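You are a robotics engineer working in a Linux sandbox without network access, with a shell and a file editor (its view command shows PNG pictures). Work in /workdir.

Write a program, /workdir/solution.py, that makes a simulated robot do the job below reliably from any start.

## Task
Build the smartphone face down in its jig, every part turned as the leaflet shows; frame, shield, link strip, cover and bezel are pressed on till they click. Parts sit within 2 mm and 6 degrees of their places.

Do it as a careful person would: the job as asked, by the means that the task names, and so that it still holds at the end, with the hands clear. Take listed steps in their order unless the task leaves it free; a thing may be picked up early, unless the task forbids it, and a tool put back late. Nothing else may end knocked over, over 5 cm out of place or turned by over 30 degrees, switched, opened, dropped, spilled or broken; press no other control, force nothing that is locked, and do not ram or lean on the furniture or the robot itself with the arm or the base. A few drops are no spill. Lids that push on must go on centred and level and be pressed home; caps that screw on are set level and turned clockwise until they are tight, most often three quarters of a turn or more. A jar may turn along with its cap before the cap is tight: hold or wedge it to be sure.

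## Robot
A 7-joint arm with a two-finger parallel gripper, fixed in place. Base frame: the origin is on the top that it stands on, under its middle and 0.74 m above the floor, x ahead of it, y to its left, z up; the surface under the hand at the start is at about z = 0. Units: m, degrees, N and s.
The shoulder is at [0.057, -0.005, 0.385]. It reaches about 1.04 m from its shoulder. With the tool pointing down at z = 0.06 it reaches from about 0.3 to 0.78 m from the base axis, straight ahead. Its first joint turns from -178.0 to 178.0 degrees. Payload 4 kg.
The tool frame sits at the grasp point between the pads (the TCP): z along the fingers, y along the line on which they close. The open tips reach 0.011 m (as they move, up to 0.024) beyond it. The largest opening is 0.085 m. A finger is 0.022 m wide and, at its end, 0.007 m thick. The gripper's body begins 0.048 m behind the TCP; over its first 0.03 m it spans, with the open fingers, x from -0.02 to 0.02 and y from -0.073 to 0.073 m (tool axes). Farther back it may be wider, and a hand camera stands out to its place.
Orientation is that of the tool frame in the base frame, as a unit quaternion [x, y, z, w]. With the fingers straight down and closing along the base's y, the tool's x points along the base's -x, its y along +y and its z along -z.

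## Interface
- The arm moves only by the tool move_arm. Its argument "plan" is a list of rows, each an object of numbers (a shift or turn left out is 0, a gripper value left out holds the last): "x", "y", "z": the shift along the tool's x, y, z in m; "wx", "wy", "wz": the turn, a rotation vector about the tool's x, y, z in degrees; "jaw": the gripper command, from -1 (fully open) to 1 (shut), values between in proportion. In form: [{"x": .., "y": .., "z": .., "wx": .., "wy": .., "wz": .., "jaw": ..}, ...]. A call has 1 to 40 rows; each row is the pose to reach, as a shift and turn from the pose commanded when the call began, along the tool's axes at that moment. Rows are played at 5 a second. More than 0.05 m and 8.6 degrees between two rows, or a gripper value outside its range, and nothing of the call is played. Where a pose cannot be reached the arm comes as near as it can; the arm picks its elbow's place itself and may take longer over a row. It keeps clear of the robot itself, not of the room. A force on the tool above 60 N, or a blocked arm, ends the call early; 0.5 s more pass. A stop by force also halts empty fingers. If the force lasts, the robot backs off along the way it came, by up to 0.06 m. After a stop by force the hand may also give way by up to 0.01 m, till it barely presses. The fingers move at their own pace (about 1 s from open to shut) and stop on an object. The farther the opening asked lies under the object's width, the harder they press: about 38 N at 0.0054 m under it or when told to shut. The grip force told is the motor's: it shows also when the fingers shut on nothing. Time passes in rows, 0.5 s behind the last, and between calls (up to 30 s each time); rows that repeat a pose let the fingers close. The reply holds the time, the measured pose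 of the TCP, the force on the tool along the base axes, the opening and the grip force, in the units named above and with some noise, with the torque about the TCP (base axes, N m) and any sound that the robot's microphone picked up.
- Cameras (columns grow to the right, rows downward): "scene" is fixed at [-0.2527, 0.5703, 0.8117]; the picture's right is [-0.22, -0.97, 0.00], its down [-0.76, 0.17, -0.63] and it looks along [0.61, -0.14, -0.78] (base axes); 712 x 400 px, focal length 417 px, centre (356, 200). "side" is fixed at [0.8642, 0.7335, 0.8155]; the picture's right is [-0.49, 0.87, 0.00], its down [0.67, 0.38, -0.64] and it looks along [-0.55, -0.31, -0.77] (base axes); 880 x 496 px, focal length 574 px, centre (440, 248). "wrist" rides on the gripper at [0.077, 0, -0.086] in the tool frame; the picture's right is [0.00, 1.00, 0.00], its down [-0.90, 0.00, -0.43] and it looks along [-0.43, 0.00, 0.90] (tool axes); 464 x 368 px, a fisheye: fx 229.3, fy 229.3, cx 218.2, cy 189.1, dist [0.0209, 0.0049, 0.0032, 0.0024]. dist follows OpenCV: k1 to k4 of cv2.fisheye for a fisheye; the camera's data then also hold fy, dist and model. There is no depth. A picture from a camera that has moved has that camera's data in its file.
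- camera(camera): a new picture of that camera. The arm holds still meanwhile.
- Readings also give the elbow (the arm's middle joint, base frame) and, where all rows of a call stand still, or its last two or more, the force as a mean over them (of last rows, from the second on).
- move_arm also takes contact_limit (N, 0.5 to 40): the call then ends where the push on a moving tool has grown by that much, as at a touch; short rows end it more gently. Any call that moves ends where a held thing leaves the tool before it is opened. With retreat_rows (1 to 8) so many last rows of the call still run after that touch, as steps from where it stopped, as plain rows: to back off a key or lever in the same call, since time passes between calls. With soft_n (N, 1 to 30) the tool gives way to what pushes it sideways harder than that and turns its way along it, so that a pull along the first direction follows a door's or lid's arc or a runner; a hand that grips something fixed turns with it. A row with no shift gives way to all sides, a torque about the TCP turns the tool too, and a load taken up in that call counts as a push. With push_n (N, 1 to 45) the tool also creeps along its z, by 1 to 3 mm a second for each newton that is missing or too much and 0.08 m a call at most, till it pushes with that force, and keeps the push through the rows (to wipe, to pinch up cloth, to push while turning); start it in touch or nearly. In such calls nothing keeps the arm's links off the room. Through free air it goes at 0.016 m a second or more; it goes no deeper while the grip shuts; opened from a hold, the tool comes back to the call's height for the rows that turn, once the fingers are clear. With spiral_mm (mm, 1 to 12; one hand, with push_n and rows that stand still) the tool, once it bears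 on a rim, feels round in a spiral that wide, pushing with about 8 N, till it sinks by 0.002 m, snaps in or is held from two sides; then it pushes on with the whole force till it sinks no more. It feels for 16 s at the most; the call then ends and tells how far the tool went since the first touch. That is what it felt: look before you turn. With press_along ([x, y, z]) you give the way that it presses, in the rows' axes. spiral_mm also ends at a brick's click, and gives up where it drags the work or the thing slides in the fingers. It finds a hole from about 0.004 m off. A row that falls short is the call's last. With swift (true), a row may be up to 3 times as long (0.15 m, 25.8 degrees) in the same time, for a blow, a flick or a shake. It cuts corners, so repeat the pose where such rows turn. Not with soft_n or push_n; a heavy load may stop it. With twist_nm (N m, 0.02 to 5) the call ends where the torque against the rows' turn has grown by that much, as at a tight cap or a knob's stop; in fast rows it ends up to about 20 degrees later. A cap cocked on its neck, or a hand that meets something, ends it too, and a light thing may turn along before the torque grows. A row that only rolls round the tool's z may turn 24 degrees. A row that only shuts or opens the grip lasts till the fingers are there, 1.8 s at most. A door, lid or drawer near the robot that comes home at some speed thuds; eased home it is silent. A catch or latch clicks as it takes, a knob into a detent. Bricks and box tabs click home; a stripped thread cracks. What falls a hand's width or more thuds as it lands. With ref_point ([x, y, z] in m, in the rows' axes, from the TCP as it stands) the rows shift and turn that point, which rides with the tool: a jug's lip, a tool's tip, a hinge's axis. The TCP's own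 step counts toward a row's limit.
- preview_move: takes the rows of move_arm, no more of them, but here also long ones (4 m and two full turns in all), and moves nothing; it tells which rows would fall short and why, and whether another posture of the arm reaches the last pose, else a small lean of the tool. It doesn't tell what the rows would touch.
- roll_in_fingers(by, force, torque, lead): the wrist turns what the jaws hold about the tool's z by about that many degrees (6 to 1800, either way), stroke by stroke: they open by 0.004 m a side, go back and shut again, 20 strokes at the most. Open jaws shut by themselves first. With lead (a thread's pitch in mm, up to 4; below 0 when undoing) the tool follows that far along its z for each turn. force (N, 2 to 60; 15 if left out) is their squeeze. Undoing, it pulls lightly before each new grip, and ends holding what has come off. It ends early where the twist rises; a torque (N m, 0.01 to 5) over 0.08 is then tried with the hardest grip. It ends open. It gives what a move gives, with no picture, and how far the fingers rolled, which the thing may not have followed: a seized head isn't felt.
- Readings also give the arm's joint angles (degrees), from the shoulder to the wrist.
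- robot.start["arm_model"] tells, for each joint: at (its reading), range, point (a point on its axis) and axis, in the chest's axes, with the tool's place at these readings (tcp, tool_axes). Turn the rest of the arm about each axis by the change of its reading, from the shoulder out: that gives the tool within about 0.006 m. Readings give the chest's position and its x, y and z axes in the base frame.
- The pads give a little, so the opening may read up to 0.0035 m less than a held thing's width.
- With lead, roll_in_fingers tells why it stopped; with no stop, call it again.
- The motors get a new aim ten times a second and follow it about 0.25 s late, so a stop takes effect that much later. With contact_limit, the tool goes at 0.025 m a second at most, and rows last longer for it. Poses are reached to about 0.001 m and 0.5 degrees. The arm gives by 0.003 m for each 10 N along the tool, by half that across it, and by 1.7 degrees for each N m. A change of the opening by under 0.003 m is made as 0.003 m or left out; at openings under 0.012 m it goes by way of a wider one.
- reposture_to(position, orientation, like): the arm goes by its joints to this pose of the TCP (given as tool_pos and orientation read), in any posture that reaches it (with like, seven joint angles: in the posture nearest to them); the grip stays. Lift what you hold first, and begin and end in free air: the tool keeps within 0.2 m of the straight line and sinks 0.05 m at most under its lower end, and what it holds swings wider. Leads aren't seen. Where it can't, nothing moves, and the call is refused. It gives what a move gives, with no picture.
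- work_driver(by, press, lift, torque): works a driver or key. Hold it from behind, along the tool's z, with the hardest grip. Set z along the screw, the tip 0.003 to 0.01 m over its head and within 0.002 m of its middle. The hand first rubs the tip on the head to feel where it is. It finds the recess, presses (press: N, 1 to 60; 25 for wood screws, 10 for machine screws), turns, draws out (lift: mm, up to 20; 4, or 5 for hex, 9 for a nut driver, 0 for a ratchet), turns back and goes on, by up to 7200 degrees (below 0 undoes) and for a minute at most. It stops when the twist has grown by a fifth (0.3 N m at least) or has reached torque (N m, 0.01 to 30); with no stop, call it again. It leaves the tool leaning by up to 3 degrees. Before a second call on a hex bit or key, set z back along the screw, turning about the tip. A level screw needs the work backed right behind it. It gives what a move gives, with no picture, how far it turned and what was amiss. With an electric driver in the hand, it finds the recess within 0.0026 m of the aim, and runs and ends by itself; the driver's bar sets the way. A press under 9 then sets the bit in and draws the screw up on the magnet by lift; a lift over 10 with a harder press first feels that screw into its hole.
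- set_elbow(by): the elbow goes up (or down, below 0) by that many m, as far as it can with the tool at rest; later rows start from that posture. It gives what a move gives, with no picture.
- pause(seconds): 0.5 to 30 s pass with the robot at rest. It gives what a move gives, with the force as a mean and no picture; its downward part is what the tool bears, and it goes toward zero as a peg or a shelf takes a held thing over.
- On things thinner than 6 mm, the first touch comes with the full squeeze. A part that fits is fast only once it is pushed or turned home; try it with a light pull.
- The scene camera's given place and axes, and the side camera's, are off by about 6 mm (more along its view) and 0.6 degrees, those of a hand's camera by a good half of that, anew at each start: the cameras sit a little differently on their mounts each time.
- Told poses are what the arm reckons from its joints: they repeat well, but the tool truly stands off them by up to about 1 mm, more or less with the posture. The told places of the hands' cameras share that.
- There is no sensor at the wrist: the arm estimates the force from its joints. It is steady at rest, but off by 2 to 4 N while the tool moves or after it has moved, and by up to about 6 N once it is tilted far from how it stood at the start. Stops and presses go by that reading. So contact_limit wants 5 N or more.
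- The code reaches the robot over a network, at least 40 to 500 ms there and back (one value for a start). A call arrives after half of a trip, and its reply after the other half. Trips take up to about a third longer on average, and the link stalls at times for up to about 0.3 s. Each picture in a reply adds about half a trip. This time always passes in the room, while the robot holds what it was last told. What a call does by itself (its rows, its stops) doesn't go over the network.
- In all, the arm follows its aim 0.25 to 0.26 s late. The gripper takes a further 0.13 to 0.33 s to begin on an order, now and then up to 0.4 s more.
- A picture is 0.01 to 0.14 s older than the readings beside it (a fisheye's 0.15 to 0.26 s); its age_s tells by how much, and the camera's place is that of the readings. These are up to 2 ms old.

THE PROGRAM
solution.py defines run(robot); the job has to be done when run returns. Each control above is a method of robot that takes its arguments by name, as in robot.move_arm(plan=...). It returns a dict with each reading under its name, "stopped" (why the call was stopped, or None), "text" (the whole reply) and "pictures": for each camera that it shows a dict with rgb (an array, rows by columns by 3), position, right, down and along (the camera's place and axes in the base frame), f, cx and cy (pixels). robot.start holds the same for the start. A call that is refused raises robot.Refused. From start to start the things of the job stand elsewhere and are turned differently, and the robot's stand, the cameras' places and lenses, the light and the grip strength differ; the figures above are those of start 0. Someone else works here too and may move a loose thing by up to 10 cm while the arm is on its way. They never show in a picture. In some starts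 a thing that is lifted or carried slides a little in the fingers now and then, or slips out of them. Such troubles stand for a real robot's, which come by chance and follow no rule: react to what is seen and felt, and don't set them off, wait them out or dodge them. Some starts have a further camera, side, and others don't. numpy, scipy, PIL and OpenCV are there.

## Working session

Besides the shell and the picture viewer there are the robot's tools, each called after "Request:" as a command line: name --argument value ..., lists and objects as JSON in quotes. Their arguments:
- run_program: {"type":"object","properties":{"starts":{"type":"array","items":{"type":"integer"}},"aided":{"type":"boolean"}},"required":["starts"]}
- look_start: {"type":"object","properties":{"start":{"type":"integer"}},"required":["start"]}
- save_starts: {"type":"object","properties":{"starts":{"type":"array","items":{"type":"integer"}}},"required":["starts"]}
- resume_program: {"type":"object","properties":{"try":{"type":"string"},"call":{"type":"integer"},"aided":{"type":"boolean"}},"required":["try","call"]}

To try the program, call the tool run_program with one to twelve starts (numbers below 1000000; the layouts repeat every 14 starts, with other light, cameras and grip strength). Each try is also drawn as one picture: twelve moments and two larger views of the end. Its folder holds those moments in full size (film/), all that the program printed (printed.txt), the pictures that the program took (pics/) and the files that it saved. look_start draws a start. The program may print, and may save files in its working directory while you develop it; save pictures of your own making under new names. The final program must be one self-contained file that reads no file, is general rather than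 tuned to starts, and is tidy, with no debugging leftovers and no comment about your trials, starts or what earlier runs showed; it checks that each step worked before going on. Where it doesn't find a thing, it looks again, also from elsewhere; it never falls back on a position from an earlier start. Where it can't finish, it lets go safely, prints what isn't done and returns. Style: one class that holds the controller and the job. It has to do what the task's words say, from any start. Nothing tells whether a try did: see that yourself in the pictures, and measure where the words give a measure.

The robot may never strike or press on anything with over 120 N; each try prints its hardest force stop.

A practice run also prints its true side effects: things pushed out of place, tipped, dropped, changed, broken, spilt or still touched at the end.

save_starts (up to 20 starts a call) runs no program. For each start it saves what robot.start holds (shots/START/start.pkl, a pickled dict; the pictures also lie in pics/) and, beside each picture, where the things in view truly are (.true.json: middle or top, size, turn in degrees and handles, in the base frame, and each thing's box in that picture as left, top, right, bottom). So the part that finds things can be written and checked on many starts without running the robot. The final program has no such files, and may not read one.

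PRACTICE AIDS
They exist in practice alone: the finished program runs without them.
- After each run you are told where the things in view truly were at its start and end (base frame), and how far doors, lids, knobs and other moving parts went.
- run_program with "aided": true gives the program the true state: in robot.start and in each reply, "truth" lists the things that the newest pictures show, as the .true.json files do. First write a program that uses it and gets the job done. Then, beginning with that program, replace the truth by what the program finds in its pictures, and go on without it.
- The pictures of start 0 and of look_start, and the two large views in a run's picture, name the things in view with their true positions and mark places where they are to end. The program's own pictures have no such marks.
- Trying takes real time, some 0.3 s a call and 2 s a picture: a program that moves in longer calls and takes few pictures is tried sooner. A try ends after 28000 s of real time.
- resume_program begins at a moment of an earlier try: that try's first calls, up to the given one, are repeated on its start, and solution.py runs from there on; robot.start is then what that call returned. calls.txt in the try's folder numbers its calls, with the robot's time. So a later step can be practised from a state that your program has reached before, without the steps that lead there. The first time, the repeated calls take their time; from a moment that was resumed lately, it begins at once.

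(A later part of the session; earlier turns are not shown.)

```bash
cd /workdir && cat src/40_find.py
```

```text
    # ------------------------------------------------------------------ getting to know the bench

    def find_jig(self):
        """Finds the jig from afar and confirms it from above."""
        self.glide(self.shifted(self.tool, (0, 0, max(0, .38 - self.tool[2, 3]))))
        for bearing in (None, -50, 0, 50):
            if bearing is not None:
                self.swing(self.pose(self.shoulder + .4 * self.pose(turn=(0, 0, bearing * DEG))[:3, 0]) @ FACE_DOWN)
            found = [guess for view in self.fixed_views() + [self.picture()]
                     for guess in self.candidates('jig', view, (.35, 0), .6, PAD[2], 2)]
            for _, guess in sorted(found, key=lambda guess: -guess[0])[:2]:
                with contextlib.suppress(OutOfReach):
                    view = self.look_at(guess[:3, 3], .47)
                    pose, share = self.sight_jig(view, guess)
                    if share > .4 and self.colour_score('jig', pose, [view]) > .35:
                        return pose
        raise Trouble('the jig is nowhere to be seen')

    def sight_jig(self, view, guess):
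        pose = self.candidates('jig', view, guess[:3, 3], .13, PAD[2], 1)[0][1]
        return self.fit('jig', pose, [view], (20, 20, 10, 2, 2, 10), (10, 8, 6, 4, 3, 2))

    def calibrate(self, jig):
        """Learns from the jig how the hand camera truly sits and how it shows colours."""
        views, sightings = [], []
        first = 2.3 if self.joints[6] > 0 else -2.3
        for distance, side, share in ((.25, 0, 1), (.14, 15, 1), (.14, -15, .33), (.25, 0, -.33), (.14, 15, -.33), (.14, -15, -1)):
            views.append(self.look_at(self.apply(jig, PAD), distance, side, first * share))
            jig = self.level(self.sight_jig(views[-1], jig)[0])
            sightings.append(jig[:3, 3].copy())
        rows = [np.c_[np.eye(3), -self.eye_of(view)[:3, :3]] for view in views] + [np.eye(6)[2], .05 * np.eye(6)[3:]]
        solution = np.linalg.lstsq(np.vstack(rows), np.concatenate(sightings + [np.zeros(4)]), rcond=None)[0]
        jig[:3, 3], self.mount = solution[:3], self.mount @ self.pose(solution[3:])
        jig, _ = self.fit('jig', jig, views, (5, 5, 1, .3, .3, 3), (6, 5, 4, 3, 2), calibrate=True)
        jig[2, 3] = self.feel_height(self.apply(jig, PAD)) - PAD[2]
        jig, share = self.fit('jig', self.level(jig), views, (5, 5, .005, .3, .3, 3), (5, 4, 3, 2, 2), calibrate=True)
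        if share < .55:
            raise Trouble('the views of the jig do not agree')
        margin = np.stack(np.meshgrid((-.042, .042), np.linspace(-.06, .06, 30), .0135), -1).reshape(-1, 3)
        slate = np.median(np.vstack([self.colours_at(view, self.apply(jig, margin)) for view in views]), 0)
        self.balance = self.balance * np.float32(COLOURS['slate'][0] / slate * np.sqrt(slate.mean() / 85))
        label = np.stack(np.meshgrid(np.linspace(-.03, .03, 40), np.linspace(-.079, -.071, 8), .0135), -1).reshape(-1, 3)
        self.poses['jig'] = max((self.level(jig) @ self.pose(turn=(0, 0, turn)) for turn in (0, np.pi)), key=lambda end: sum(
            self.colours_at(view, self.apply(end, label)).mean(1).std() for view in views[::3]))
        self.table = jig[2, 3]

    def colours_at(self, view, points):
        return self.sample(view, self.project(view, points)[0][None])[0]

    def feel_height(self, point):
        """The height at which the shut fingers touch a surface that is seen at a point."""
        self.open_to(0)
        tool = self.pose(point + (0, 0, self.tip_reach(0)), (0, 0, self.yaw_of(self.tool @ FACE_DOWN))) @ FACE_DOWN
        self.travel(tool)
        self.glide(self.shifted(tool, (0, 0, .008)), step=.008)
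        self.glide(self.shifted(tool, (0, 0, -.012)), step=.6 * MM, contact_limit=6)
        touched = self.reply['stopped']
        height = self.tool[2, 3] - self.tip_reach(0)
        self.glide(self.lifted(self.tool), step=.012)
        self.open_to(.085)
        if not touched:
            raise Trouble('the fingers felt nothing where the jig was seen')
        return height

    def fixed_views(self):
        """New pictures from the cameras that stand in the room."""
        return [self.view_of(self.robot.camera(camera=name)['pictures'][name]) for name in self.cameras]

    def survey(self, rows=(-.04,)):
        """Looks over the bench on both sides of the jig."""
        self.overview = []
        for y, x in itertools.product(rows, (0, -.22, -.44, .22, .44)):
            with contextlib.suppress(OutOfReach):
                self.overview.append(self.look_at(self.apply(self.poses['jig'], np.array([x, y, .01])), .27))

    def overview_of(self, pose, radius=.24):
        return [view for view in self.overview if np.linalg.norm((view['middle'] - pose[:3, 3])[:2]) < radius]

    def find_leaflet(self):
        """Finds the leaflet, which leans back behind the jig, by its pale face and the table round its foot."""
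        lean = self.pose(turn=(62 * DEG, 0, 0)) @ self.pose((0, LEAFLET[1], 0))
        face = self.apply(lean, np.stack(np.meshgrid(np.linspace(-.2, .2, 15), (-.14, -.125, -.08), 0), -1).reshape(-1, 3))
        ground = np.array([(x, y, 0) for x in np.linspace(-.2, .2, 15) for y in (-.008, -.02)]
                          + [(a * x, y, 0) for a in (-1, 1) for x in (.22, .235) for y in (0, .01, .02)])
        options = np.array([self.poses['jig'] @ self.pose((x, y, 0), (0, 0, yaw * DEG)) for x, y, yaw in itertools.product(
            np.arange(-.12, .121, .015), np.arange(.11, .3, .01), range(-27, 28, 3))])
        points = np.einsum('nij,pj->npi', options[:, :3, :3], np.r_[face, ground]) + options[:, None, :3, 3]
        score = 0
        for view in self.fixed_views() + self.overview:
            pixels, seen = self.project(view, points)
            rgb = self.sample(view, pixels)
            paleness = self.likeness(rgb, 'white') - self.likeness(rgb, 'table')
            score = score + (seen * paleness) @ np.r_[np.ones(len(face)), -np.ones(len(ground))]
        self.leaflet = options[np.argmax(score)] @ lean

    def find_trays(self):
        """Finds the two blue trays. The small one is known by the parts on its stands."""
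        found = sorted((guess for view in self.overview for guess in self.candidates(
            'large tray', view, view['middle'], .12, .008, 1)), key=lambda guess: -guess[0])
        first = found[0][1]
        second = next((pose for _, pose in found if np.linalg.norm(pose[:3, 3] - first[:3, 3]) > .25), first)
        options = []
        for places in ((first, second), (second, first)):
            for name, pose in zip(TRAYS, places):
                pose[2, 3] = self.table
                self.poses[name] = self.turned_like(name, pose, self.poses['jig'])
                self.track_tray(name, self.overview_of(pose, .3), 15)
            stocked = sum(self.colour_score(name, self.stand_of(name), self.overview_of(self.stand_of(name))) for name in STANDS)
            options.append((stocked, dict(self.poses)))
        self.poses = max(options, key=lambda option: option[0])[1]

    def track_tray(self, name, views, slack):
        """Corrects a tray's pose, which may be off by about slack mm."""
        pose, share = self.fit(name, self.poses[name], views, (slack, slack, .01, .01, .01, slack / 2),
                               (14, 12, 9, 6, 4, 3, 2) if slack > 5 else (6, 4, 3, 2), self.occluders(name, self.poses[name]))
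        if slack > 5 or share > .4:
            self.poses[name] = pose

    # ------------------------------------------------------------------ what lies where

    def rests_on(self, name, base):
        """Whether a thing is the base, or has been fitted onto it directly or through others."""
        return name == base or name in self.fitted and self.rests_on(self.seats[name][0], base)

    def place(self, name, pose):
        """Notes a thing's pose, and moves along what has been fitted onto it."""
        moved = pose @ np.linalg.inv(self.poses[name])
        for other in self.poses:
            if self.rests_on(other, name):
                self.poses[other] = moved @ self.poses[other]

    def seat_of(self, name):
        base, place = self.seats[name]
        return self.poses[base] @ self.pose(np.array(place) * MM)

    def stand_of(self, name):
        return self.poses['small tray'] @ self.pose(np.r_[STANDS[name][:2], 11] * MM)

    def top_of(self, name, pose):
        return self.apply(pose, np.array([0, 0, self.models[name]['points'][:, 2].mean()]))

    def underside(self, name, pose, margin=0.0):
        """Points all over a part's underside, and as far beyond its edges as the margin says."""
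        sides = [np.linspace(-half, half, int(half / .002) + 4) for half in self.models[name]['size'][:2] / 2 + margin]
        return self.apply(pose, np.stack(np.meshgrid(*sides, 0), -1).reshape(-1, 3))

    def turned_like(self, name, pose, reference):
        """Of the turns in which a thing looks the same, the one nearest to a reference."""
        step = 2 * np.pi / SYMMETRY.get(name, 1)
        return pose @ self.pose(turn=(0, 0, step * round((self.yaw_of(reference) - self.yaw_of(pose)) / step)))

    def headroom(self, points, *without):
        """How far points lie above the table and, for the lower ones, above the things on it, each along its own up."""
        room = points[:, 2] - self.table
        low = np.flatnonzero(room < room.min() + .045)
        points = points[low]
        least, most = points.min(0), points.max(0)
        for name, pose in self.poses.items():
            model = self.models[name]
            near = (np.maximum(least - pose[:3, 3], pose[:3, 3] - most)[:2] < .71 * model['size'].max()).all()
            if near and not any(self.rests_on(name, other) for other in without):
                local = (points - pose[:3, 3]) @ pose[:3, :3]
                over = (abs(local[:, :2]) < model['size'][:2] / 2).all(1)
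                if over.any():
                    tops = np.append(model['shape'][:, 5], -1)[self.top_plate(model, local[over, :2])]
                    room[low[over]] = np.minimum(room[low[over]], local[over, 2] - tops)
        return room

    def rested(self, name, pose, view=None):
        """Where a part would come to rest if it sank through a pose, straight down or along a view's line of sight."""
        way = self.eye_of(view)[:3, 3] - self.top_of(name, pose) if view else np.array([0, 0, 1])
        for height in np.arange(.044, -MM, -2 * MM):
            lowered = self.shifted(pose, way / way[2] * (self.table + height - pose[2, 3]))
            if np.quantile(self.headroom(self.underside(name, lowered, -MM), name), .25) < MM:
                break
        return lowered

    def let_lie(self, name):
        """Notes how a part is likely to lie after it has left the fingers."""
        own = self.poses[name] @ self.models[name]['frame']
        pose, self.models[name] = max(((own @ np.linalg.inv(model['frame']), model) for model in self.attitudes[name]),
                                      key=lambda option: option[0][2, 2])
        self.place(name, self.rested(name, self.level(pose)))

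    def upright(self, name):
        return self.models[name] is self.attitudes[name][0]

    def loose(self, *without):
        return [name for name in PARTS if name in self.poses and name not in self.fitted and name not in without]

    def lying_on(self, name):
        """The loose parts that lie on a part."""
        size, back = self.models[name]['size'], np.linalg.inv(self.poses[name])
        points = {other: self.underside(other, back @ self.poses[other], -MM) for other in self.loose(name)}
        return [other for other, local in points.items()
                if ((abs(local[:, :2]) < size[:2] / 2).all(1) & (local[:, 2] > size[2] / 2)).any()]

    def occluders(self, name, pose):
        """The boxes of the parts that may hide some of a thing at a pose."""
        moved, reach = pose @ np.linalg.inv(self.poses.get(name, pose)), .09 + .6 * self.models[name]['size'].max()
        return [self.boxes_of(other, moved @ self.poses[other] if self.rests_on(other, name) else self.poses[other])
                for other in PARTS if other in self.poses and other not in (name, self.seats.get(name, ('',))[0])
                and (self.rests_on(other, name) or np.linalg.norm((self.poses[other] - pose)[:2, 3]) < reach)]

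    # ------------------------------------------------------------------ finding parts

    def plausibility(self, name, pose):
        """Whether a part could be at a pose, from 0 to 1: not inside other things, which may look like it, nor in the air."""
        model = self.models[name]
        if model['size'].max() > .1:
            return 1.0
        points = self.underside(name, pose @ self.pose((0, 0, min(.75 * model['flank'], 4.5 * MM))), -1.5 * MM)
        room = self.headroom(points, name)
        in_fixed = (self.headroom(points, name, *self.loose()) < 0).mean()
        afloat = room.min() > model['flank'] + .008 and 'cover' in self.poses
        doubt = (1 - .4 * (room < 0).mean()) if self.upright(name) else .75 * (room > 0).mean() ** 3
        lean = self.tilt_of(pose) / ((28 + 22 * abs(model['frame'][2, 2])) * DEG)
        return doubt * (1 - in_fixed) ** 3 * (.4 if afloat else 1) / (1 + lean ** 4)

    def rate(self, name, start, views, spread, reaches):
        """Fits a part to views from a starting pose: (rating from 0 to 1, pose)."""
        pose, share = self.fit(name, start, views, spread, reaches, self.occluders(name, start))
        return share * self.colour_score(name, pose, views, self.occluders(name, pose)) * self.plausibility(name, pose), pose

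    def guesses(self, name, views, stand=False):
        """The poses in which wide views may show a part, best first: (rating, pose)."""
        found = sorted(((score, pose, view) for view in views for score, pose in self.candidates(
            name, view, view['middle'], .16, self.table + .015, 3)), key=lambda guess: -guess[0])
        tries = [(self.stand_of(name), (4, 4, .2, .2, .2, 2), .5)] if stand else []
        tries += [(self.rested(name, pose, view), (8, 8, 5, 8, 8, 10), 0) for _, pose, view in found[:10]]
        rated = []
        for pose, spread, bonus in tries:
            if len(rated) < 6 and all(np.linalg.norm(pose[:2, 3] - other[:2, 3]) > .008 for _, other in rated):
                near = [view for view in views if np.linalg.norm((view['middle'] - pose[:3, 3])[:2]) < .24] or views
                rating, pose = self.rate(name, pose, near, spread, (6, 4, 3, 2, 2))
                rated.append(((rating + .1 * bonus) * (1 + bonus), pose))
        return sorted(rated, key=lambda guess: -guess[0])

    def take_stock(self):
        """Notes where the overview shows each part."""
        for name in sorted(PARTS, key=lambda name: (name == 'cover', -self.models[name]['size'].prod())):
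            self.poses[name] = self.turned_like(name, self.guesses(name, self.overview, name in STANDS)[0][1], self.poses['jig'])

    def search(self, name, views):
        """The places at which wide views may show a part, however it lies, best first."""
        noted, found = self.models[name], []
        for self.models[name] in self.attitudes[name]:
            found += self.guesses(name, views)
            if max(rating for rating, _ in found) > .5:
                break
        self.models[name], places = noted, []
        for rating, pose in sorted(found, key=lambda guess: -guess[0]):
            if rating > .05 and all(np.linalg.norm((pose - other)[:2, 3]) > .02 for other in places):
                places.append(pose)
        return places[:3]

    def refine(self, name, start, views):
        """The fit to close views from a starting pose: (rating, pose). Lying flat is the likelier way."""
        pose, _ = self.fit(name, start, views, (8, 8, 8, 20, 20, 12), (10, 8, 6, 4), self.occluders(name, start))
        rating, pose = self.rate(name, pose, views, (4, 4, 4, 10, 10, 8), (3, 2, 2))
        if self.tilt_of(pose) < 9 * DEG:
            flat_rating, flat = self.rate(name, self.level(pose), views, (2, 2, 2, .05, .05, 3), (3, 2, 2))
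            if 1.05 * flat_rating > rating:
                return 1.05 * flat_rating, flat
        return rating, pose

    def recognise(self, name, guess, views):
        """The best fit of a part to close views of a place, however it lies: (rating, pose, model)."""
        noted, rated = self.models[name], []
        point = views[0]['middle']
        for model in self.attitudes[name]:
            self.models[name] = model
            found = [pose for _, pose in self.candidates(name, views[0], point, .035, point[2], 2)]
            for index, start in enumerate([guess] + found[:1] + [self.rested(name, pose, views[0]) for pose in found]):
                if index < 2 or max(entry[0] for entry in rated) < .5:
                    for turn in (0, np.pi / 2) if name == 'shield' else (0,):
                        rating, pose = self.refine(name, start @ self.pose(turn=(0, 0, turn)), views)
                        known = model is noted and index == 0 and not self.upright(name)
                        rated.append((rating * (1.15 if known else 1), pose, model))
            if max(entry[0] for entry in rated) > .5 and self.upright(name):
                break
        self.models[name] = noted
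        return max(rated, key=lambda entry: entry[0])

    def grounded(self, name, pose, views):
        """The pose with its height taken from what the part lies on, where that is near the height that was seen."""
        gap = self.headroom(self.underside(name, pose, -1.5 * MM), name, *self.lying_on(name)).min()
        if abs(gap) > 2 * MM or name in CLICKING and self.distance_to_seat(name, pose) < .005:
            return pose
        return self.fit(name, self.shifted(pose, (0, 0, -gap)), views, (2, 2, .02, .05, .05, 2), (3, 2, 2), self.occluders(name, pose))[0]

    def distance_to_seat(self, name, pose):
        return np.linalg.norm((pose - self.seat_of(name))[:2, 3])

    def inspect(self, name, guess, spin):
        """Looks closely at a place from two sides: (rating, pose, model, views)."""
        point, distance = self.top_of(name, guess), .135 + .2 * max(0, self.models[name]['size'].max() - .03)
        views = [self.look_at(point, distance, side, spin) for side in (-17, 17)]
        return (*self.recognise(name, guess, views), views)

    def leads(self, name):
        """Where a part may be: where it was last seen, then near there, then anywhere on the bench."""
        yield self.poses[name]
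        print(f'looking for the {name}')
        place = self.poses[name][:3, 3]
        with contextlib.suppress(OutOfReach):
            if np.linalg.norm(place - self.poses['jig'][:3, 3]) < .12:
                self.find_phone()
            yield from self.search(name, [self.look_at(place, .24, side) for side in (-12, 12)])
        for rows in ((-.04,), (.06, -.14), (.02, -.22)):
            self.survey(rows)
            for tray in TRAYS:
                self.track_tray(tray, self.overview_of(self.poses[tray], .3), 15)
            yield from self.search(name, self.overview)

    def locate(self, name):
        """Finds a part precisely, and returns the views that show it or what covers it."""
        needed = .36
        for guess in self.leads(name):
            with contextlib.suppress(OutOfReach):
                rating, pose, model, views = self.inspect(name, guess, self.likely_spin(name, guess))
                if rating > .15 and np.linalg.norm((pose - guess)[:2, 3]) > .015:
                    rating, pose, model, views = self.inspect(name, pose, None)
                self.log('RATING', name, round(rating, 2), fmt(pose), fmt(model['frame']) if model['frame'][2, 2] < 1 else '')
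                if rating > needed:
                    self.models[name] = model
                    self.astray.discard(name)
                    self.place(name, self.turned_like(name, pose, self.poses['jig']) if self.upright(name) else pose)
                    for tray in TRAYS:
                        if np.linalg.norm((self.poses[tray] - pose)[:2, 3]) < .17:
                            self.track_tray(tray, views, 3)
                    self.place(name, self.grounded(name, self.poses[name], views))
                    return views
                if self.lying_on(name) and name not in self.astray:
                    return views
            needed = max(.22, needed - .02)
        raise Stuck(f'the {name} is nowhere to be seen')

    def likely_spin(self, name, pose):
        """The last joint's angle at which the hand is likely to take a part, so that it can look from there."""
        plan = self.distance_to_seat(name, pose) > .005 and self.plan_grip(name, pose, self.seat_of(name), ask=False)
        return self.spin_of(pose @ plan['hold']) if plan else None

    def track_phone(self, views):
        """Corrects the poses of the jig and of the large parts that show in it. Returns how well the jig was seen."""
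        on_top = ('cover',) if 'cover' in self.fitted else ('frame', 'main board') if 'frame' in self.fitted else ('display',)
        shares = []
        for name in ['jig'] + [name for name in on_top if name in self.fitted]:
            slack = 3 if name == 'jig' or self.seats[name][0] == 'battery' else .5
            pose, share = self.fit(name, self.poses[name], views, (slack, slack, .4 if name == 'jig' else .2, .1, .1, slack),
                                   (6, 4, 3, 2, 2) if slack > 1 else (2, 2, 2), self.occluders(name, self.poses[name]))
            shares.append(share)
            if share > .4:
                self.place(name, self.level(pose))
        return shares[0]

    def find_phone(self):
        """Finds the jig again after it has been moved."""
        view = self.look_at(self.poses['jig'][:3, 3], .35)
        sightings = []
        for name in {'jig', 'display', 'frame', 'cover'} & (self.fitted | {'jig'}):
            for _, pose in self.candidates(name, view, self.poses['jig'][:3, 3], .13, self.top_of(name, self.poses[name])[2], 2):
                pose = self.shifted(pose, (0, 0, self.table - pose[2, 3]))
                pose = min((pose @ self.pose(turn=(0, 0, turn)) for turn in (0, np.pi)),
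                           key=lambda end: np.linalg.norm(self.gap(self.poses['jig'], end)[1]))
                sightings.append(self.fit('jig', pose, [view], (20, 20, .1, .1, .1, 10), (10, 8, 6, 4, 3, 2)))
        pose, share = max(sightings, key=lambda sighting: sighting[1])
        if share > .3:
            self.place('jig', self.level(pose))

    def anchored(self, name, view):
        """The view with its camera's place corrected, so that what a part is set on shows where it is noted."""
        noted, base = dict(self.poses), self.seats[name][0]
        self.track_phone([view])
        moved, self.poses = noted[base] @ np.linalg.inv(self.poses[base]), noted
        return dict(view, mounted=moved @ view['mounted'])

    def misfit(self, name, views):
        """How far a part lies off its seat: sideways (m), in its turn (rad), and upward at its highest corner (m)."""
        self.track_phone(views)
        views = [self.anchored(name, view) for view in views]
        pose = self.poses[name]
        self.place(name, self.fit(name, pose, views, (2, 2, 2, 5, 5, 5), (3, 2, 2), self.occluders(name, pose))[0])
        between = np.linalg.inv(self.seat_of(name)) @ self.poses[name]
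        self.log('MISFIT', name, fmt(between), 'rise', round(self.underside(name, between)[:, 2].max() / MM, 2))
        return abs(between[:2, 3]).max(), abs(self.yaw_of(between)), self.underside(name, between)[:, 2].max()
```

```bash
cd /workdir && cat src/50_plan.py
```

```text
    # ------------------------------------------------------------------ choosing a grip

    @functools.lru_cache(maxsize=64)
    def finger_points(self, width, play, inset=-.3 * MM):
        """Points on the finger tips all the way from holding a width to being play wider, and on the rest of the hand."""
        across = np.arange(-inset, 8 * MM + play / 2, 1.2 * MM)
        reach = self.tip_reach(width + 2 * np.clip(across - 7 * MM, 0, play / 2))
        tips = [(x, side * (width / 2 + y), z) for x in np.linspace(-.0117, .0117, 17) for side in (-1, 1)
                for y, z in zip(across, reach)]
        flanks = [(x, y, z - rise) for x, y, z in tips if abs(x) > .011 for rise in (.003, .007, .012, .018, .026)]
        return np.r_[tips, flanks, self.hand_points(width + play)[8:]]

    def hold_pose(self, width, turn, offset=0.0, pitch=0.0, roll=0.0):
        """The tool's pose on a part, with the lowest corner of its finger tips level with the part's underside."""
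        pose = self.pose(turn=(0, 0, turn)) @ self.pose((offset, 0, 0)) @ FACE_DOWN @ self.pose(turn=(roll, 0, 0))
        pose = pose @ self.pose(turn=(0, pitch, 0)) @ self.pose((.011 * np.clip(pitch / .35, -1, 1), 0, BLUNT - self.tip_reach(width)))
        corners = np.array([(x, y, self.tip_reach(width)) for x in (-.011, .011) for y in (-width / 2, width / 2)])
        return self.shifted(pose, (0, 0, -self.apply(pose, corners)[:, 2].min()))

    @functools.lru_cache(maxsize=None)
    def ways_to_hold(self, width, length):
        """The ways to put the fingers round a plate, plainest first, as arrays:
        the cost, the width held, the pitch, the roll, the pose for taking and the pose once the pads have squared it.
        """
        ways = []
        for quarter, share, pitch, roll in itertools.product(
                range(4), np.linspace(-1, 1, 9), range(-50, 61, 10), (0, -3, 3, -6, 6, -10, 10, -15, 15)):
            across, along = (width, length) if quarter % 2 else (length, width)
            if across < .061:
                span = max(min(.4 * along, along / 2 - 2.5 * MM), 6 * MM * (abs(pitch) < 20))
                holds = [self.hold_pose(across, quarter * np.pi / 2, share * span, pitch * DEG, lean * DEG) for lean in (roll, 0)]
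                cost = share ** 2 * (1 + 10 * span) + max(pitch / 15, -pitch / 12) + abs(roll) / 3
                ways.append((cost, across, pitch * DEG, roll * DEG, *holds))
        return [np.array(column) for column in zip(*sorted(ways, key=lambda way: way[0]))]

    def plan_grip(self, name, pose, seat=None, ask=True):
        """The best way to take a part that lies at a pose and to set it on a seat, if one is given; or None."""
        flank = self.models[name]['flank']
        ways = self.ways_to_hold(*self.models[name]['shape'][0, 2:4])
        ends = np.array([pose @ ways[4]] + ([] if seat is None else [seat @ ways[5]]))
        stretches = np.linalg.norm(self.wrist_of(ends), axis=-1)
        usable = ((stretches > .247) & (stretches < .729) & (ends[..., 2, 2] < -.45) & (abs(ends[..., 2, 1]) < .6)).all(0)
        costs = ways[0] + 60 * np.maximum(0, stretches - .7).sum(0)
        best = dict(cost=np.inf)
        for index in sorted(np.flatnonzero(usable), key=lambda index: costs[index]):
            cost, (width, pitch, roll, taking, setting) = costs[index], (column[index] for column in ways[1:])
            if cost >= best['cost']:
                break
            top = flank - BLUNT * np.cos(pitch) - width * abs(np.sin(roll))
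            lift = -self.headroom(self.apply(pose @ taking, self.finger_points(width, PLAY)), name).min() / pose[2, 2]
            lift, drop = max(lift, top - min(3 * MM + 2 * MM * abs(pitch), flank + .4 * MM)), 0
            if seat is not None and lift < top + .5 * MM:
                needed = -self.headroom(self.apply(seat @ setting, self.finger_points(width, RELEASE, .5 * MM)), name).min()
                if seat[2, 2] > .9:
                    lift = max(lift, min(needed + .3 * MM, max(top - 2 * MM, needed - MM), top - 1.2 * MM))
                drop = max(0, needed - lift * seat[2, 2])
            bite = top - lift
            hold = self.shifted(taking, (0, 0, lift))
            cost += 4 * max(0, 1.2 - bite / MM) + max(0, 2 - bite / MM) + drop / MM
            cost += sum(1.5 for other, failed in self.failed_holds if other == name and abs(failed - hold)[:3, :3].max() < .1)
            if bite < -.5 * MM or drop > 2.6 * MM or cost >= best['cost']:
                continue
            tools = [pose @ hold] + ([] if seat is None else [seat @ self.shifted(setting, (0, 0, lift))])
            tools += [self.lifted(tool) for tool in tools]
            joints = list(itertools.takewhile(lambda found: found is not None, (next(self.postures(tool), None) for tool in tools)))
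            if len(joints) == len(tools):
                cost += sum(abs(posture[2]) + max(0, abs(posture[6]) - 2.8) for posture in joints) / 2
                cost += .1 * (abs(joints[0][6] - self.joints[6]) + abs(joints[1][6] - joints[0][6]))
                if cost < best['cost'] and (not ask or all(self.reaches(tool) for tool in tools)):
                    best = dict(cost=cost, hold=hold, width=width, bite=bite)
        return best if 'hold' in best else None

    def free_spots(self, name, room=0.0):
        """Poses on the trays' stands where a part would lie firmly with some room round it, nearest first."""
        stands = [self.poses['large tray'] @ self.pose((x, 0, .011)) for x in (0, .046, .092)]
        stands += [self.stand_of(other) for other in STANDS]
        feet = CORNERS * np.append(self.models[name]['size'][:2] * ((.3, .48) if name == 'cover' else .3) + room, 0)
        spots = [stand @ self.pose(turn=(0, 0, turn)) for stand in stands for turn in np.arange(4) * np.pi / 2]
        return sorted((spot for spot in spots if abs(self.headroom(self.apply(spot, feet), name)).max() < .5 * MM
                       and self.headroom(self.underside(name, spot, 3 * MM + room), name).min() > -.5 * MM),
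                      key=lambda spot: np.linalg.norm((spot - self.poses[name])[:2, 3]))

    def plan_detour(self, name):
        """The best grip for moving a part to a free spot, from which it can go on to its seat; or None."""
        options = []
        for spot in self.free_spots(name)[:12]:
            plan = self.plan_grip(name, self.poses[name], spot)
            onward = plan and self.plan_grip(name, spot, self.seat_of(name) if self.upright(name) else None, ask=False)
            if onward:
                options.append(dict(plan, spot=spot, cost=plan['cost'] + onward['cost'] + 1))
        return min(options, key=lambda option: option['cost'], default=None)

    def plan_righting(self, name):
        """The best grip for turning a part from its face onto an edge, or from an edge upright, on a free spot; or None."""
        up = self.models[name]['frame'][:3, 2]
        turns = np.radians(TUMBLES[1:]) if up[2] < -.5 else [np.cross(up, (0, 0, 60 * DEG))]
        options = []
        for spot, turn in itertools.product(self.free_spots(name, .011)[:8], turns):
            corners = self.apply(self.pose(turn=turn), self.corners_of(name))
            spot = spot @ self.pose(-np.append(corners.mean(0)[:2], corners[:, 2].min()), turn)
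            plan = self.plan_grip(name, self.poses[name], spot)
            if plan:
                options.append(dict(plan, spot=spot, cost=plan['cost'] + 2 * np.linalg.norm((spot - self.poses[name])[:2, 3])))
        return min(options, key=lambda option: option['cost'], default=None)

    # ------------------------------------------------------------------ choosing a push

    def awkwardness(self, name, pose):
        """How hard a part would be to pick up at a pose. Where it can't be, the less the arm falls short the better."""
        plan = self.plan_grip(name, pose, ask=False)
        holds = self.ways_to_hold(*self.models[name]['shape'][0, 2:4])[5]
        stretch = np.linalg.norm(self.wrist_of(pose @ holds), axis=1).min()
        cramped = 40 * max(0, .3 - np.linalg.norm((pose[:3, 3] - self.shoulder)[:2]))
        return cramped + (plan['cost'] if plan else 30 + 300 * max(0, stretch - .68))

    def push_poses(self, name, contact, way):
        """The tool's poses before and after it pushes a point on a part's side along a way, with the lower of its
        two fingers as it leans outward; or None.
        """
        direction, top = way / np.linalg.norm(way), contact[2] + self.models[name]['flank']
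        fingers = self.finger_points(PUSH_OPENING, 0)
        for lean, turn in itertools.product((24, 32, 40), (-np.pi / 2, np.pi / 2)):
            tool = self.pose(turn=self.outward(contact) * lean * DEG) @ self.pose(turn=(0, 0, self.yaw_of(self.poses[name]) + turn)) @ FACE_DOWN
            points = self.apply(tool, fingers)
            tool = self.shifted(tool, np.append(contact[:2], top - .007) - points[points[:, 2].argmin()])
            points = self.apply(tool, fingers)
            ahead = ((points[points[:, 2] < top] - contact) @ direction).max()
            path = [self.shifted(tool, share * way - (ahead + 3 * MM * (1 - share)) * direction) for share in (0, .5, 1)]
            lift = max(0, 1.5 * MM - min(self.headroom(self.apply(stop, fingers), name).min() for stop in path))
            path = [self.shifted(stop, (0, 0, lift)) for stop in path[::2]]
            if lift < 4 * MM and all(self.reaches(stop) for stop in path + [self.lifted(path[0])]):
                return path
        return None

    def shoves(self, name):
        """The ways to move a part without lifting it: (effort, the pose that it is likely to end in, the action)."""
        pose, (width, length, _) = self.poses[name], self.models[name]['size']
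        inward = np.cross((0, 0, -1), self.outward(pose[:3, 3]))
        for share, bearing, turn in itertools.product((.1, .25, .5), range(0, 360, 60), (0, -25, 25) if length < SMALL else (0,)):
            shift = share * max(.025, (width + length) / 2) * self.pose(turn=(0, 0, bearing * DEG))[:3, :3] @ inward
            goal = self.pose(pose[:3, 3] + shift, (0, 0, turn * DEG)) @ self.pose(-pose[:3, 3]) @ pose
            yield share + abs(turn) / 60, goal, functools.partial(self.slide, name, goal)
        for side, end, distance in itertools.product((-1, 1), (-1, 1), (.01, .017, .024, .031)) if length > .1 else ():
            path = self.push_poses(name, self.apply(pose, np.array([side * width / 2, .4 * end * length, 0])),
                                   -side * distance * self.level(pose)[:3, 0])
            pivot = np.array([0, -.55 * end * length, 0])
            goal = pose @ self.pose(pivot, (0, 0, side * end * distance / (.95 * length))) @ self.pose(-pivot)
            if path:
                yield .5, goal, functools.partial(self.push, name, goal, *path)

    def plan_shove(self, name):
        """The shove after which a part is easiest to pick up: (its awkwardness then, the action); or None."""
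        pose = self.poses[name]
        sunk = min(0, self.headroom(self.underside(name, pose, -MM), name).min())
        options = []
        for effort, goal, action in self.shoves(name):
            if all(self.headroom(self.underside(name, stop, -MM), name).min() > sunk - MM for stop in ((pose + goal) / 2, goal)):
                tried = sum(other == name and abs(self.apply(earlier - goal, self.corners_of(name))).max() < .006
                            for other, earlier in self.shoved)
                options.append((self.awkwardness(name, goal) + effort + 4 * tried, action))
        return min(options, key=lambda option: option[0], default=None)
```

```bash
cd /workdir && cat src/60_job.py src/90_run.py
```

```text
    # ------------------------------------------------------------------ carrying parts

    def take(self, name, plan, views):
        """Grips a part as planned and lifts it."""
        self.log('PLAN', name, fmt(self.poses[name]), 'hold', fmt(plan['hold'] @ FACE_DOWN), *(f'{k} {plan[k]:.4f}' for k in ('cost', 'width', 'bite')))
        width, planned = plan['width'], self.poses[name]
        self.open_to(width + PLAY)
        self.travel(planned @ plan['hold'])
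        view = self.picture()
        if self.colour_score(name, planned, [view], self.occluders(name, planned)) < .5 * self.colour_score(name, planned, views, self.occluders(name, planned)):
            raise Trouble(f'the {name} is no longer where it was')
        pose, share = self.fit(name, planned, [view], (4, 4, .02, .05, .05, 4), (6, 4, 3, 2, 2), self.occluders(name, planned))
        self.log('last look', fmt(np.linalg.inv(planned) @ pose), share)
        self.place(name, pose)
        if share < .3 or np.linalg.norm((pose - planned)[:3, 3]) > 3 * MM:
            raise Trouble(f'the {name} is no longer where it was')
        tool = pose @ plan['hold']
        self.glide(self.shifted(tool, .008 * pose[:3, 2]), step=.012)
        self.glide(tool, step=2 * MM, rest=3, contact_limit=7)
        if not self.reply['stopped']:
            self.settle(tool, .5 * MM, 1)
        self.log('at grip', fmt(np.linalg.inv(tool) @ self.tool))
        self.failed_holds.append((name, plan['hold']))
        squeeze = np.clip(1.2 * MM + 1.3 * plan['bite'], 2 * MM, 3.5 * MM)
        self.open_to(width - squeeze)
        if self.reply['gripper_force'] < 5:
            self.open_to(width + RELEASE)
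            self.open_to(width - squeeze - MM)
        self.log('closed', fmt(np.linalg.inv(tool) @ self.tool), self.width, self.reply['gripper_force'], self.force)
        if abs(self.width - width) > 2 * MM or self.reply['gripper_force'] < 2.5:
            self.open_to(width + PLAY)
            raise Trouble(f'the fingers missed the {name}')
        self.held, self.held_width = name, self.width
        self.grip = self.squared(np.linalg.inv(self.tool) @ pose)
        self.glide(self.shifted(self.aim, (0, 0, .008)), step=.003)
        self.rise()
        self.failed_holds.pop()

    def squared(self, grip):
        """A part's pose in the hand once the pads have centred it and laid its sides flat against them."""
        middle = self.pose((0, 0, self.models[self.held]['shape'][0, 5] / 2))
        grip = grip @ middle
        axis = grip[:3, np.argmax(abs(grip[1, :2]))]
        grip[:3, :3] = self.pose(turn=np.cross(axis * np.sign(axis[1]), (0, 1, 0)))[:3, :3] @ grip[:3, :3]
        grip[1, 3] = 0
        return grip @ np.linalg.inv(middle)

    def track_held(self, view):
        """Corrects the held part's pose in the hand from a picture, also after it has slid or swung in the fingers."""
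        name = self.held
        crosswise = abs(self.grip[1, 0]) > .7
        spread = (.4, 3, .3, 3, .5, 1) if crosswise else (3, .4, .3, .5, 3, 1)
        tip = self.pose((0, 0, self.tip_reach(self.width)))
        fits = []
        for swing, slide in itertools.product((0, -10, 10), (0, -4, 4)):
            start = self.tool @ tip @ self.pose((slide * MM, 0, 0), (0, swing * DEG, 0)) @ np.linalg.inv(tip) @ self.grip
            riders = [self.boxes_of(other, start @ np.linalg.inv(self.poses[name]) @ self.poses[other])
                      for other in self.fitted if self.rests_on(other, name)]
            pose, share = self.fit(name, start, [view], spread, (5, 4, 3, 2, 2), riders)
            fits.append((share / (1.3 if swing or slide else 1), pose))
            if fits[0][0] > .5:
                break
        share, pose = max(fits, key=lambda entry: entry[0])
        self.log('   grip', fmt(np.linalg.inv(self.poses[name]) @ pose), round(share, 2), len(fits))
        if share > .2:
            self.grip = np.linalg.inv(self.tool) @ pose
            self.place(name, pose)

    def rub(self, centre, radius):
        """Moves the tool once round a small level circle and back to its centre."""
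        angles = np.linspace(0, 2.25 * np.pi, 10)
        self.follow([self.shifted(centre, (radius * np.cos(angle), radius * np.sin(angle), 0)) for angle in angles] + [centre] * 2)

    def set_in(self, name):
        """Carries the held part to its seat, lines it up by sight, lowers it and lets go."""
        rim = -self.headroom(self.underside(name, self.seat_of(name), 2 * MM), name).min()
        self.travel(self.seat_of(name) @ np.linalg.inv(self.grip))
        for height in (rim + .003, rim + .0015):
            view = self.picture()
            self.track_held(view)
            if self.track_phone([view]) < .3:
                self.find_phone()
                self.travel(self.seat_of(name) @ np.linalg.inv(self.grip))
                self.track_phone([self.picture()])
            tool = self.seat_of(name) @ np.linalg.inv(self.grip)
            drop = max(0, -self.headroom(self.apply(tool, self.finger_points(self.width, RELEASE)), name).min())
            if drop > 4 * MM:
                raise Trouble(f'the {name} has shifted in the fingers')
            self.glide(self.shifted(tool, (0, 0, max(height, drop + MM))), step=.008, rest=2)
        floor = max(drop, HOVER if name in CLICKING else 0)
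        self.log('above', 'rim', round(rim / MM, 1), 'drop', round(drop / MM, 1), fmt(np.linalg.inv(self.seat_of(name)) @ self.poses[name]))
        self.settle(self.shifted(tool, (0, 0, max(rim, floor) + .6 * MM)), .3 * MM, 4)
        for radius in (1.1 * MM, 1.8 * MM, 2.5 * MM, None):
            self.glide(self.shifted(self.aim, (0, 0, tool[2, 3] + floor - .8 * MM - self.aim[2, 3])), step=.7 * MM, rest=3, contact_limit=6)
            self.log('down', fmt(np.linalg.inv(self.seat_of(name)) @ self.poses[name]), self.force)
            if radius is None or rim < floor + MM or self.tool[2, 3] < tool[2, 3] + floor + min(1.3 * MM, (rim - floor) / 2):
                break
            self.rub(self.shifted(tool, (0, 0, self.tool[2, 3] - 1.2 * MM - tool[2, 3])), radius)
            self.glide(self.shifted(self.tool, (0, 0, -.5 * MM)))
        self.release()
        self.place(name, self.seat_of(name))

    def release(self):
        self.held = None
        self.open_to(self.held_width + RELEASE)
        self.glide(self.shifted(self.aim, (0, 0, .008)), step=.003)
        self.rise()

    def set_down(self, spot=None):
        """Puts the held part down gently, on a spot or else right where it is."""
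        name = self.held
        if spot is not None:
            self.travel(spot @ np.linalg.inv(self.grip))
            self.track_held(self.picture())
            self.glide(self.lifted(spot @ np.linalg.inv(self.grip)))
        points = np.r_[self.underside(name, self.poses[name]), self.apply(self.poses[name], self.corners_of(name)),
                       self.apply(self.tool, self.finger_points(self.width, RELEASE))]
        fall = self.headroom(points, name).min()
        self.glide(self.shifted(self.aim, (0, 0, min(0, .005 - fall))), step=.008)
        self.glide(self.shifted(self.aim, (0, 0, -.001 - min(fall, .005))), step=MM, rest=2, contact_limit=6)
        self.log('set down', name, fmt(self.poses[name]), round(fall / MM, 1))
        self.release()
        self.let_lie(name)

    def let_go(self):
        """Leaves the hand empty and raised."""
        if self.held:
            name = self.held
            for spot in self.free_spots(name):
                if self.held and self.reaches(spot @ np.linalg.inv(self.grip)):
                    with contextlib.suppress(Trouble):
                        self.set_down(spot)
        with contextlib.suppress(Trouble):
            if self.held:
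                self.set_down()
        with contextlib.suppress(Trouble):
            self.rise()

    # ------------------------------------------------------------------ pushing parts

    def touch_pose(self, name, opening, move):
        """A pose of the tool with its tips on the middle of a part's top, from which it can make a move."""
        pose, model = self.poses[name], self.models[name]
        height = model['shape'][self.top_plate(model, np.zeros((1, 2)))[0], 5] if name == 'cover' else model['size'][2]
        top = self.pose(self.apply(pose, np.array([0, 0, height])), (0, 0, self.yaw_of(pose)))
        turns = np.arange(0, 360, 15 if opening else 90) * DEG
        options = []
        for turn, pitch in itertools.product(turns, np.array([0, -10, 10, -20, 20, -30, 30, -40, 40, -50, 50]) * DEG):
            tool = top @ self.hold_pose(opening, turn, 0, pitch)
            crowding = max(0, MM - self.headroom(self.apply(tool, self.finger_points(opening, 0)), name).min())
            stretch = max(np.linalg.norm(self.wrist_of(end)) for end in (tool, move @ tool))
            options.append((3 * abs(pitch) + 500 * crowding + 60 * max(0, stretch - .7) + .1 * abs(self.spin_of(tool) - self.joints[6]), tool))
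        for _, tool in sorted(options, key=lambda option: option[0]):
            if all(self.reaches(end) for end in (tool, self.lifted(tool), move @ tool)):
                return tool
        raise OutOfReach(f'the {name} is out of reach')

    def slide(self, name, goal, beyond=0.0, wiggle=0.0):
        """Slides a part toward a pose with the finger tips resting on its top. They go some way beyond, as they slip."""
        pose = self.poses[name]
        self.shoved.append((name, goal))
        shift = (goal - pose)[:3, 3] * (1, 1, 0)
        shift *= 1.2 + beyond / max(np.linalg.norm(shift), .5 * MM)
        turn = 1.2 * self.yaw_of(goal @ np.linalg.inv(pose))
        count = 4 + int(max(np.linalg.norm(shift) / (2.5 * MM), abs(turn) / (2.5 * DEG)))
        moves = [self.pose(pose[:3, 3] + share * shift, (0, 0, share * turn)) @ self.pose(-pose[:3, 3])
                 for share in np.linspace(0, 1, min(count, 40))]
        opening = max(0, min(.04, self.models[name]['size'][:2].min() - .026))
        self.open_to(opening)
        tool = self.touch_pose(name, opening, moves[-1])
        self.log('SLIDE', name, np.round(shift / MM, 1), round(turn / DEG), fmt(tool @ FACE_DOWN))
        self.travel(tool)
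        self.glide(self.shifted(tool, (0, 0, .005)), step=.008)
        self.glide(self.shifted(tool, (0, 0, -.005)), step=.5 * MM, contact_limit=5)
        tool = self.shifted(tool, (0, 0, self.tool[2, 3] - 1.5 * MM - tool[2, 3]))
        self.follow([move @ tool for move in moves])
        self.log('slid', fmt(np.linalg.inv(self.aim) @ self.tool), self.force)
        if wiggle:
            self.rub(self.aim, wiggle)
        self.glide(self.shifted(self.aim, (0, 0, .008)), step=.003)
        self.rise()
        self.place(name, goal)

    def push(self, name, goal, start, finish):
        """Pushes one end of a long part sideways, so that it turns toward a pose."""
        self.log('PUSH', name, fmt(self.poses[name]), '->', fmt(goal), fmt(start @ FACE_DOWN))
        self.shoved.append((name, goal))
        self.open_to(PUSH_OPENING)
        self.travel(start)
        self.glide(self.shifted(start, (0, 0, .012)), step=.008)
        self.glide(start, step=1.5 * MM, rest=2, contact_limit=7)
        if not self.reply['stopped']:
            self.glide(finish, step=2 * MM, rest=2, contact_limit=12)
            self.place(name, goal)
            self.glide(self.shifted(self.aim, .15 * (start - finish)[:3, 3]))
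        self.glide(self.shifted(self.aim, -.012 * start[:3, 2]), step=.004)
        self.rise()

    def press(self, name, force):
        """Presses on the middle of a part with the shut fingers."""
        self.open_to(0)
        tool = self.touch_pose(name, 0, np.eye(4))
        self.travel(tool)
        self.glide(self.shifted(tool, (0, 0, .004)), step=.008)
        self.glide(self.shifted(tool, (0, 0, -.004 - force / 2000)), step=.6 * MM, contact_limit=force)
        self.log('pressed', name, fmt(np.linalg.inv(tool) @ self.tool), self.force)
        self.glide(self.shifted(self.aim, (0, 0, .008)), step=.002)
        self.rise()

    def press_strip(self, force):
        """Presses on the link strip with one finger while the other, on the shield, keeps the main board from tipping."""
        ends = self.apply(self.poses['main board'], np.array([(-10, 6, 7.5), (-3, -41, 7.5)]) * MM)
        way = ends[1] - ends[0]
        opening = np.linalg.norm(way) - .007
        self.open_to(opening)
        tools = [self.pose(ends.mean(0), (0, 0, np.arctan2(way[1], way[0]))) @ self.hold_pose(opening, turn) for turn in (-np.pi / 2, np.pi / 2)]
        tool = min(tools, key=lambda tool: abs(self.spin_of(tool)) + 10 * (not self.reaches(tool)))
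        self.travel(tool)
        self.glide(self.shifted(tool, (0, 0, .003)), step=.008, rest=2)
        snaps, drift = self.snaps, np.zeros(3)
        for depth in np.arange(0, 40, 2) * MM:
            self.glide(self.shifted(tool, drift - (0, 0, depth)), step=1.5 * MM, rest=3)
            error = (tool - self.tool)[:3, 3]
            drift += np.clip(.5 * error * (1, 1, 0), -MM, MM)
            if self.snaps > snaps or self.force[2] > force or error[2] > .009 or self.reply['stopped']:
                break
        self.log('pressed strip', round(depth / MM), np.round(error / MM, 1), self.force, self.snaps - snaps)
        self.glide(self.shifted(tool, (0, 0, .004)), step=3 * MM)
        self.rise()

    # ------------------------------------------------------------------ the job

    def carry(self, name, views, plan):
        """Moves a part to its seat or to the spot that the plan names; or slides or pushes it, where it is hard to take."""
        pose, shove = self.poses[name], None
        hardness = self.awkwardness(name, pose) if not plan or plan['cost'] > AWKWARD else 0
        if not plan or hardness > AWKWARD + 3 and sum(other == name for other, _ in self.shoved) < 6:
            shove = self.plan_shove(name)
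        self.log('carry', name, plan and round(plan['cost'], 1), 'hardness', round(hardness, 1), 'shove', shove and round(shove[0], 1))
        if shove and (not plan or shove[0] < hardness - 1):
            shove[1]()
        elif plan:
            self.take(name, plan, views)
            if 'spot' in plan:
                self.set_down(plan['spot'])
            else:
                self.set_in(name)
        else:
            raise Trouble(f'the fingers find no room at the {name}')

    def in_the_way(self, name):
        """The loose parts that lie on a part or on the phone."""
        return [other for other in self.lying_on(name) + self.lying_on('jig') if other != name]

    def bring(self, name, views):
        """Sets a part on its seat, or else does one thing that makes way for that."""
        for other in self.in_the_way(name)[:1]:
            views = self.locate(other)
            if other in self.in_the_way(name):
                self.carry(other, views, self.plan_detour(other))
            return
        plan = self.plan_grip(name, self.poses[name], self.seat_of(name)) if self.upright(name) else self.plan_righting(name)
        if not plan or plan['cost'] > AWKWARD and self.upright(name):
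            plan = min(filter(None, (plan, self.plan_detour(name))), key=lambda option: option['cost'], default=None)
        self.carry(name, views, plan)

    def sits_well(self, name, views, hovering, slack=1.0):
        """Whether a part lies on its seat, or just over it before it clicks, and not on a wall beside it."""
        aside, turned, raised = self.misfit(name, views)
        return (aside < (1.2 if hovering else 1.5) * MM * slack and turned < (3 if hovering else 4) * DEG * slack
                and aside + raised < 3.3 * MM * slack + HOVER * hovering)

    def mend(self, name, views, attempt):
        """Sets a part in anew, or nudges it toward its seat, more firmly with each attempt."""
        turned = abs(self.yaw_of(np.linalg.inv(self.seat_of(name)) @ self.poses[name]))
        if turned > 15 * DEG or attempt % 3 == 2 or self.seats[name][0] in ('main board', 'battery'):
            plan = self.plan_grip(name, self.poses[name], self.seat_of(name))
            if plan:
                self.take(name, plan, views)
                self.set_in(name)
                return
        walled = self.seats[name][0] not in ('main board', 'battery')
        self.slide(name, self.seat_of(name), min(1 + 2 * attempt, 6) * MM * walled, 1.2 * MM * walled)

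    def install(self, name):
        """Works on a part till it is seen on its seat and, if it is one that clicks, has been heard to."""
        self.fitted.discard(name)
        snaps, presses, mends = self.snaps, 0, 0
        for _ in range(26):
            try:
                self.open_to(.085)
                for other in sorted(self.astray - {name}):
                    self.locate(other)
                views = self.locate(name)
                waiting = name in CLICKING and self.snaps == snaps
                slack = 1.7 if self.snaps > snaps or self.seats[name][0] == 'battery' else 1 + max(0, mends - 3) / 5
                if not self.upright(name) or self.distance_to_seat(name, self.poses[name]) > .006:
                    self.bring(name, views)
                elif not self.sits_well(name, views, waiting, slack):
                    self.log('MEND', name, mends)
                    mends += 1
                    self.mend(name, views, mends - 1)
                elif waiting and presses < 4:
                    presses += 1
                    if name == 'link strip':
                        self.press_strip(43 + 3 * presses)
                    else:
                        self.press(name, min(40, 25 + 5 * presses))
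                else:
                    if waiting:
                        print(f'no click was heard from the {name}')
                    self.fitted.add(name)
                    return
            except Trouble as trouble:
                print(f'{trouble}; trying again')
                self.let_go()
        raise Stuck(f'the {name} could not be put in its place')

    def check_inside(self):
        """Looks over the parts in the frame before they are covered, and sees to any that has come off its seat."""
        doubtful = []
        with contextlib.suppress(Trouble):
            views = [self.look_at(self.poses['frame'][:3, 3], .15, side) for side in (-17, 17)]
            self.track_phone(views)
            for name in [name for name in PARTS if self.seats[name][0] == 'frame' and name in self.fitted]:
                rating, pose = self.rate(name, self.poses[name], views, (2, 2, 1, 3, 3, 5), (4, 3, 2, 2))
                self.log('CHECK', name, round(rating, 2), fmt(np.linalg.inv(self.seat_of(name)) @ pose))
                if rating < .25 or self.distance_to_seat(name, pose) > 1.7 * MM:
                    doubtful.append(name)
        for name in doubtful:
            self.install(name)

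    def prepare(self):
        """Gets to know the bench."""
        for attempt in range(3):
            try:
                self.calibrate(self.find_jig())
                break
            except Trouble:
                if attempt == 2:
                    raise
        self.survey()
        self.find_leaflet()
        self.find_trays()
        self.take_stock()

    def build(self):
        """Does the whole job, and leaves the hand empty and clear of it."""
        try:
            self.prepare()
            for name, base, place in STEPS:
                self.log('=====', name)
                if name == 'cover':
                    self.check_inside()
                self.seats[name] = base, place
                self.install(name)
            print('the phone is built')
        except (Trouble, Stuck) as trouble:
            print(f'{trouble}; not done: {", ".join(name for name in PARTS if name not in self.fitted)}')
        self.let_go()
        with contextlib.suppress(Trouble):
            self.open_to(.085)
            self.glide(self.shifted(self.aim, (0, 0, max(0, .12 - self.lowest(self.aim)))))


def run(robot):
    PhoneBuilder(robot).build()
```

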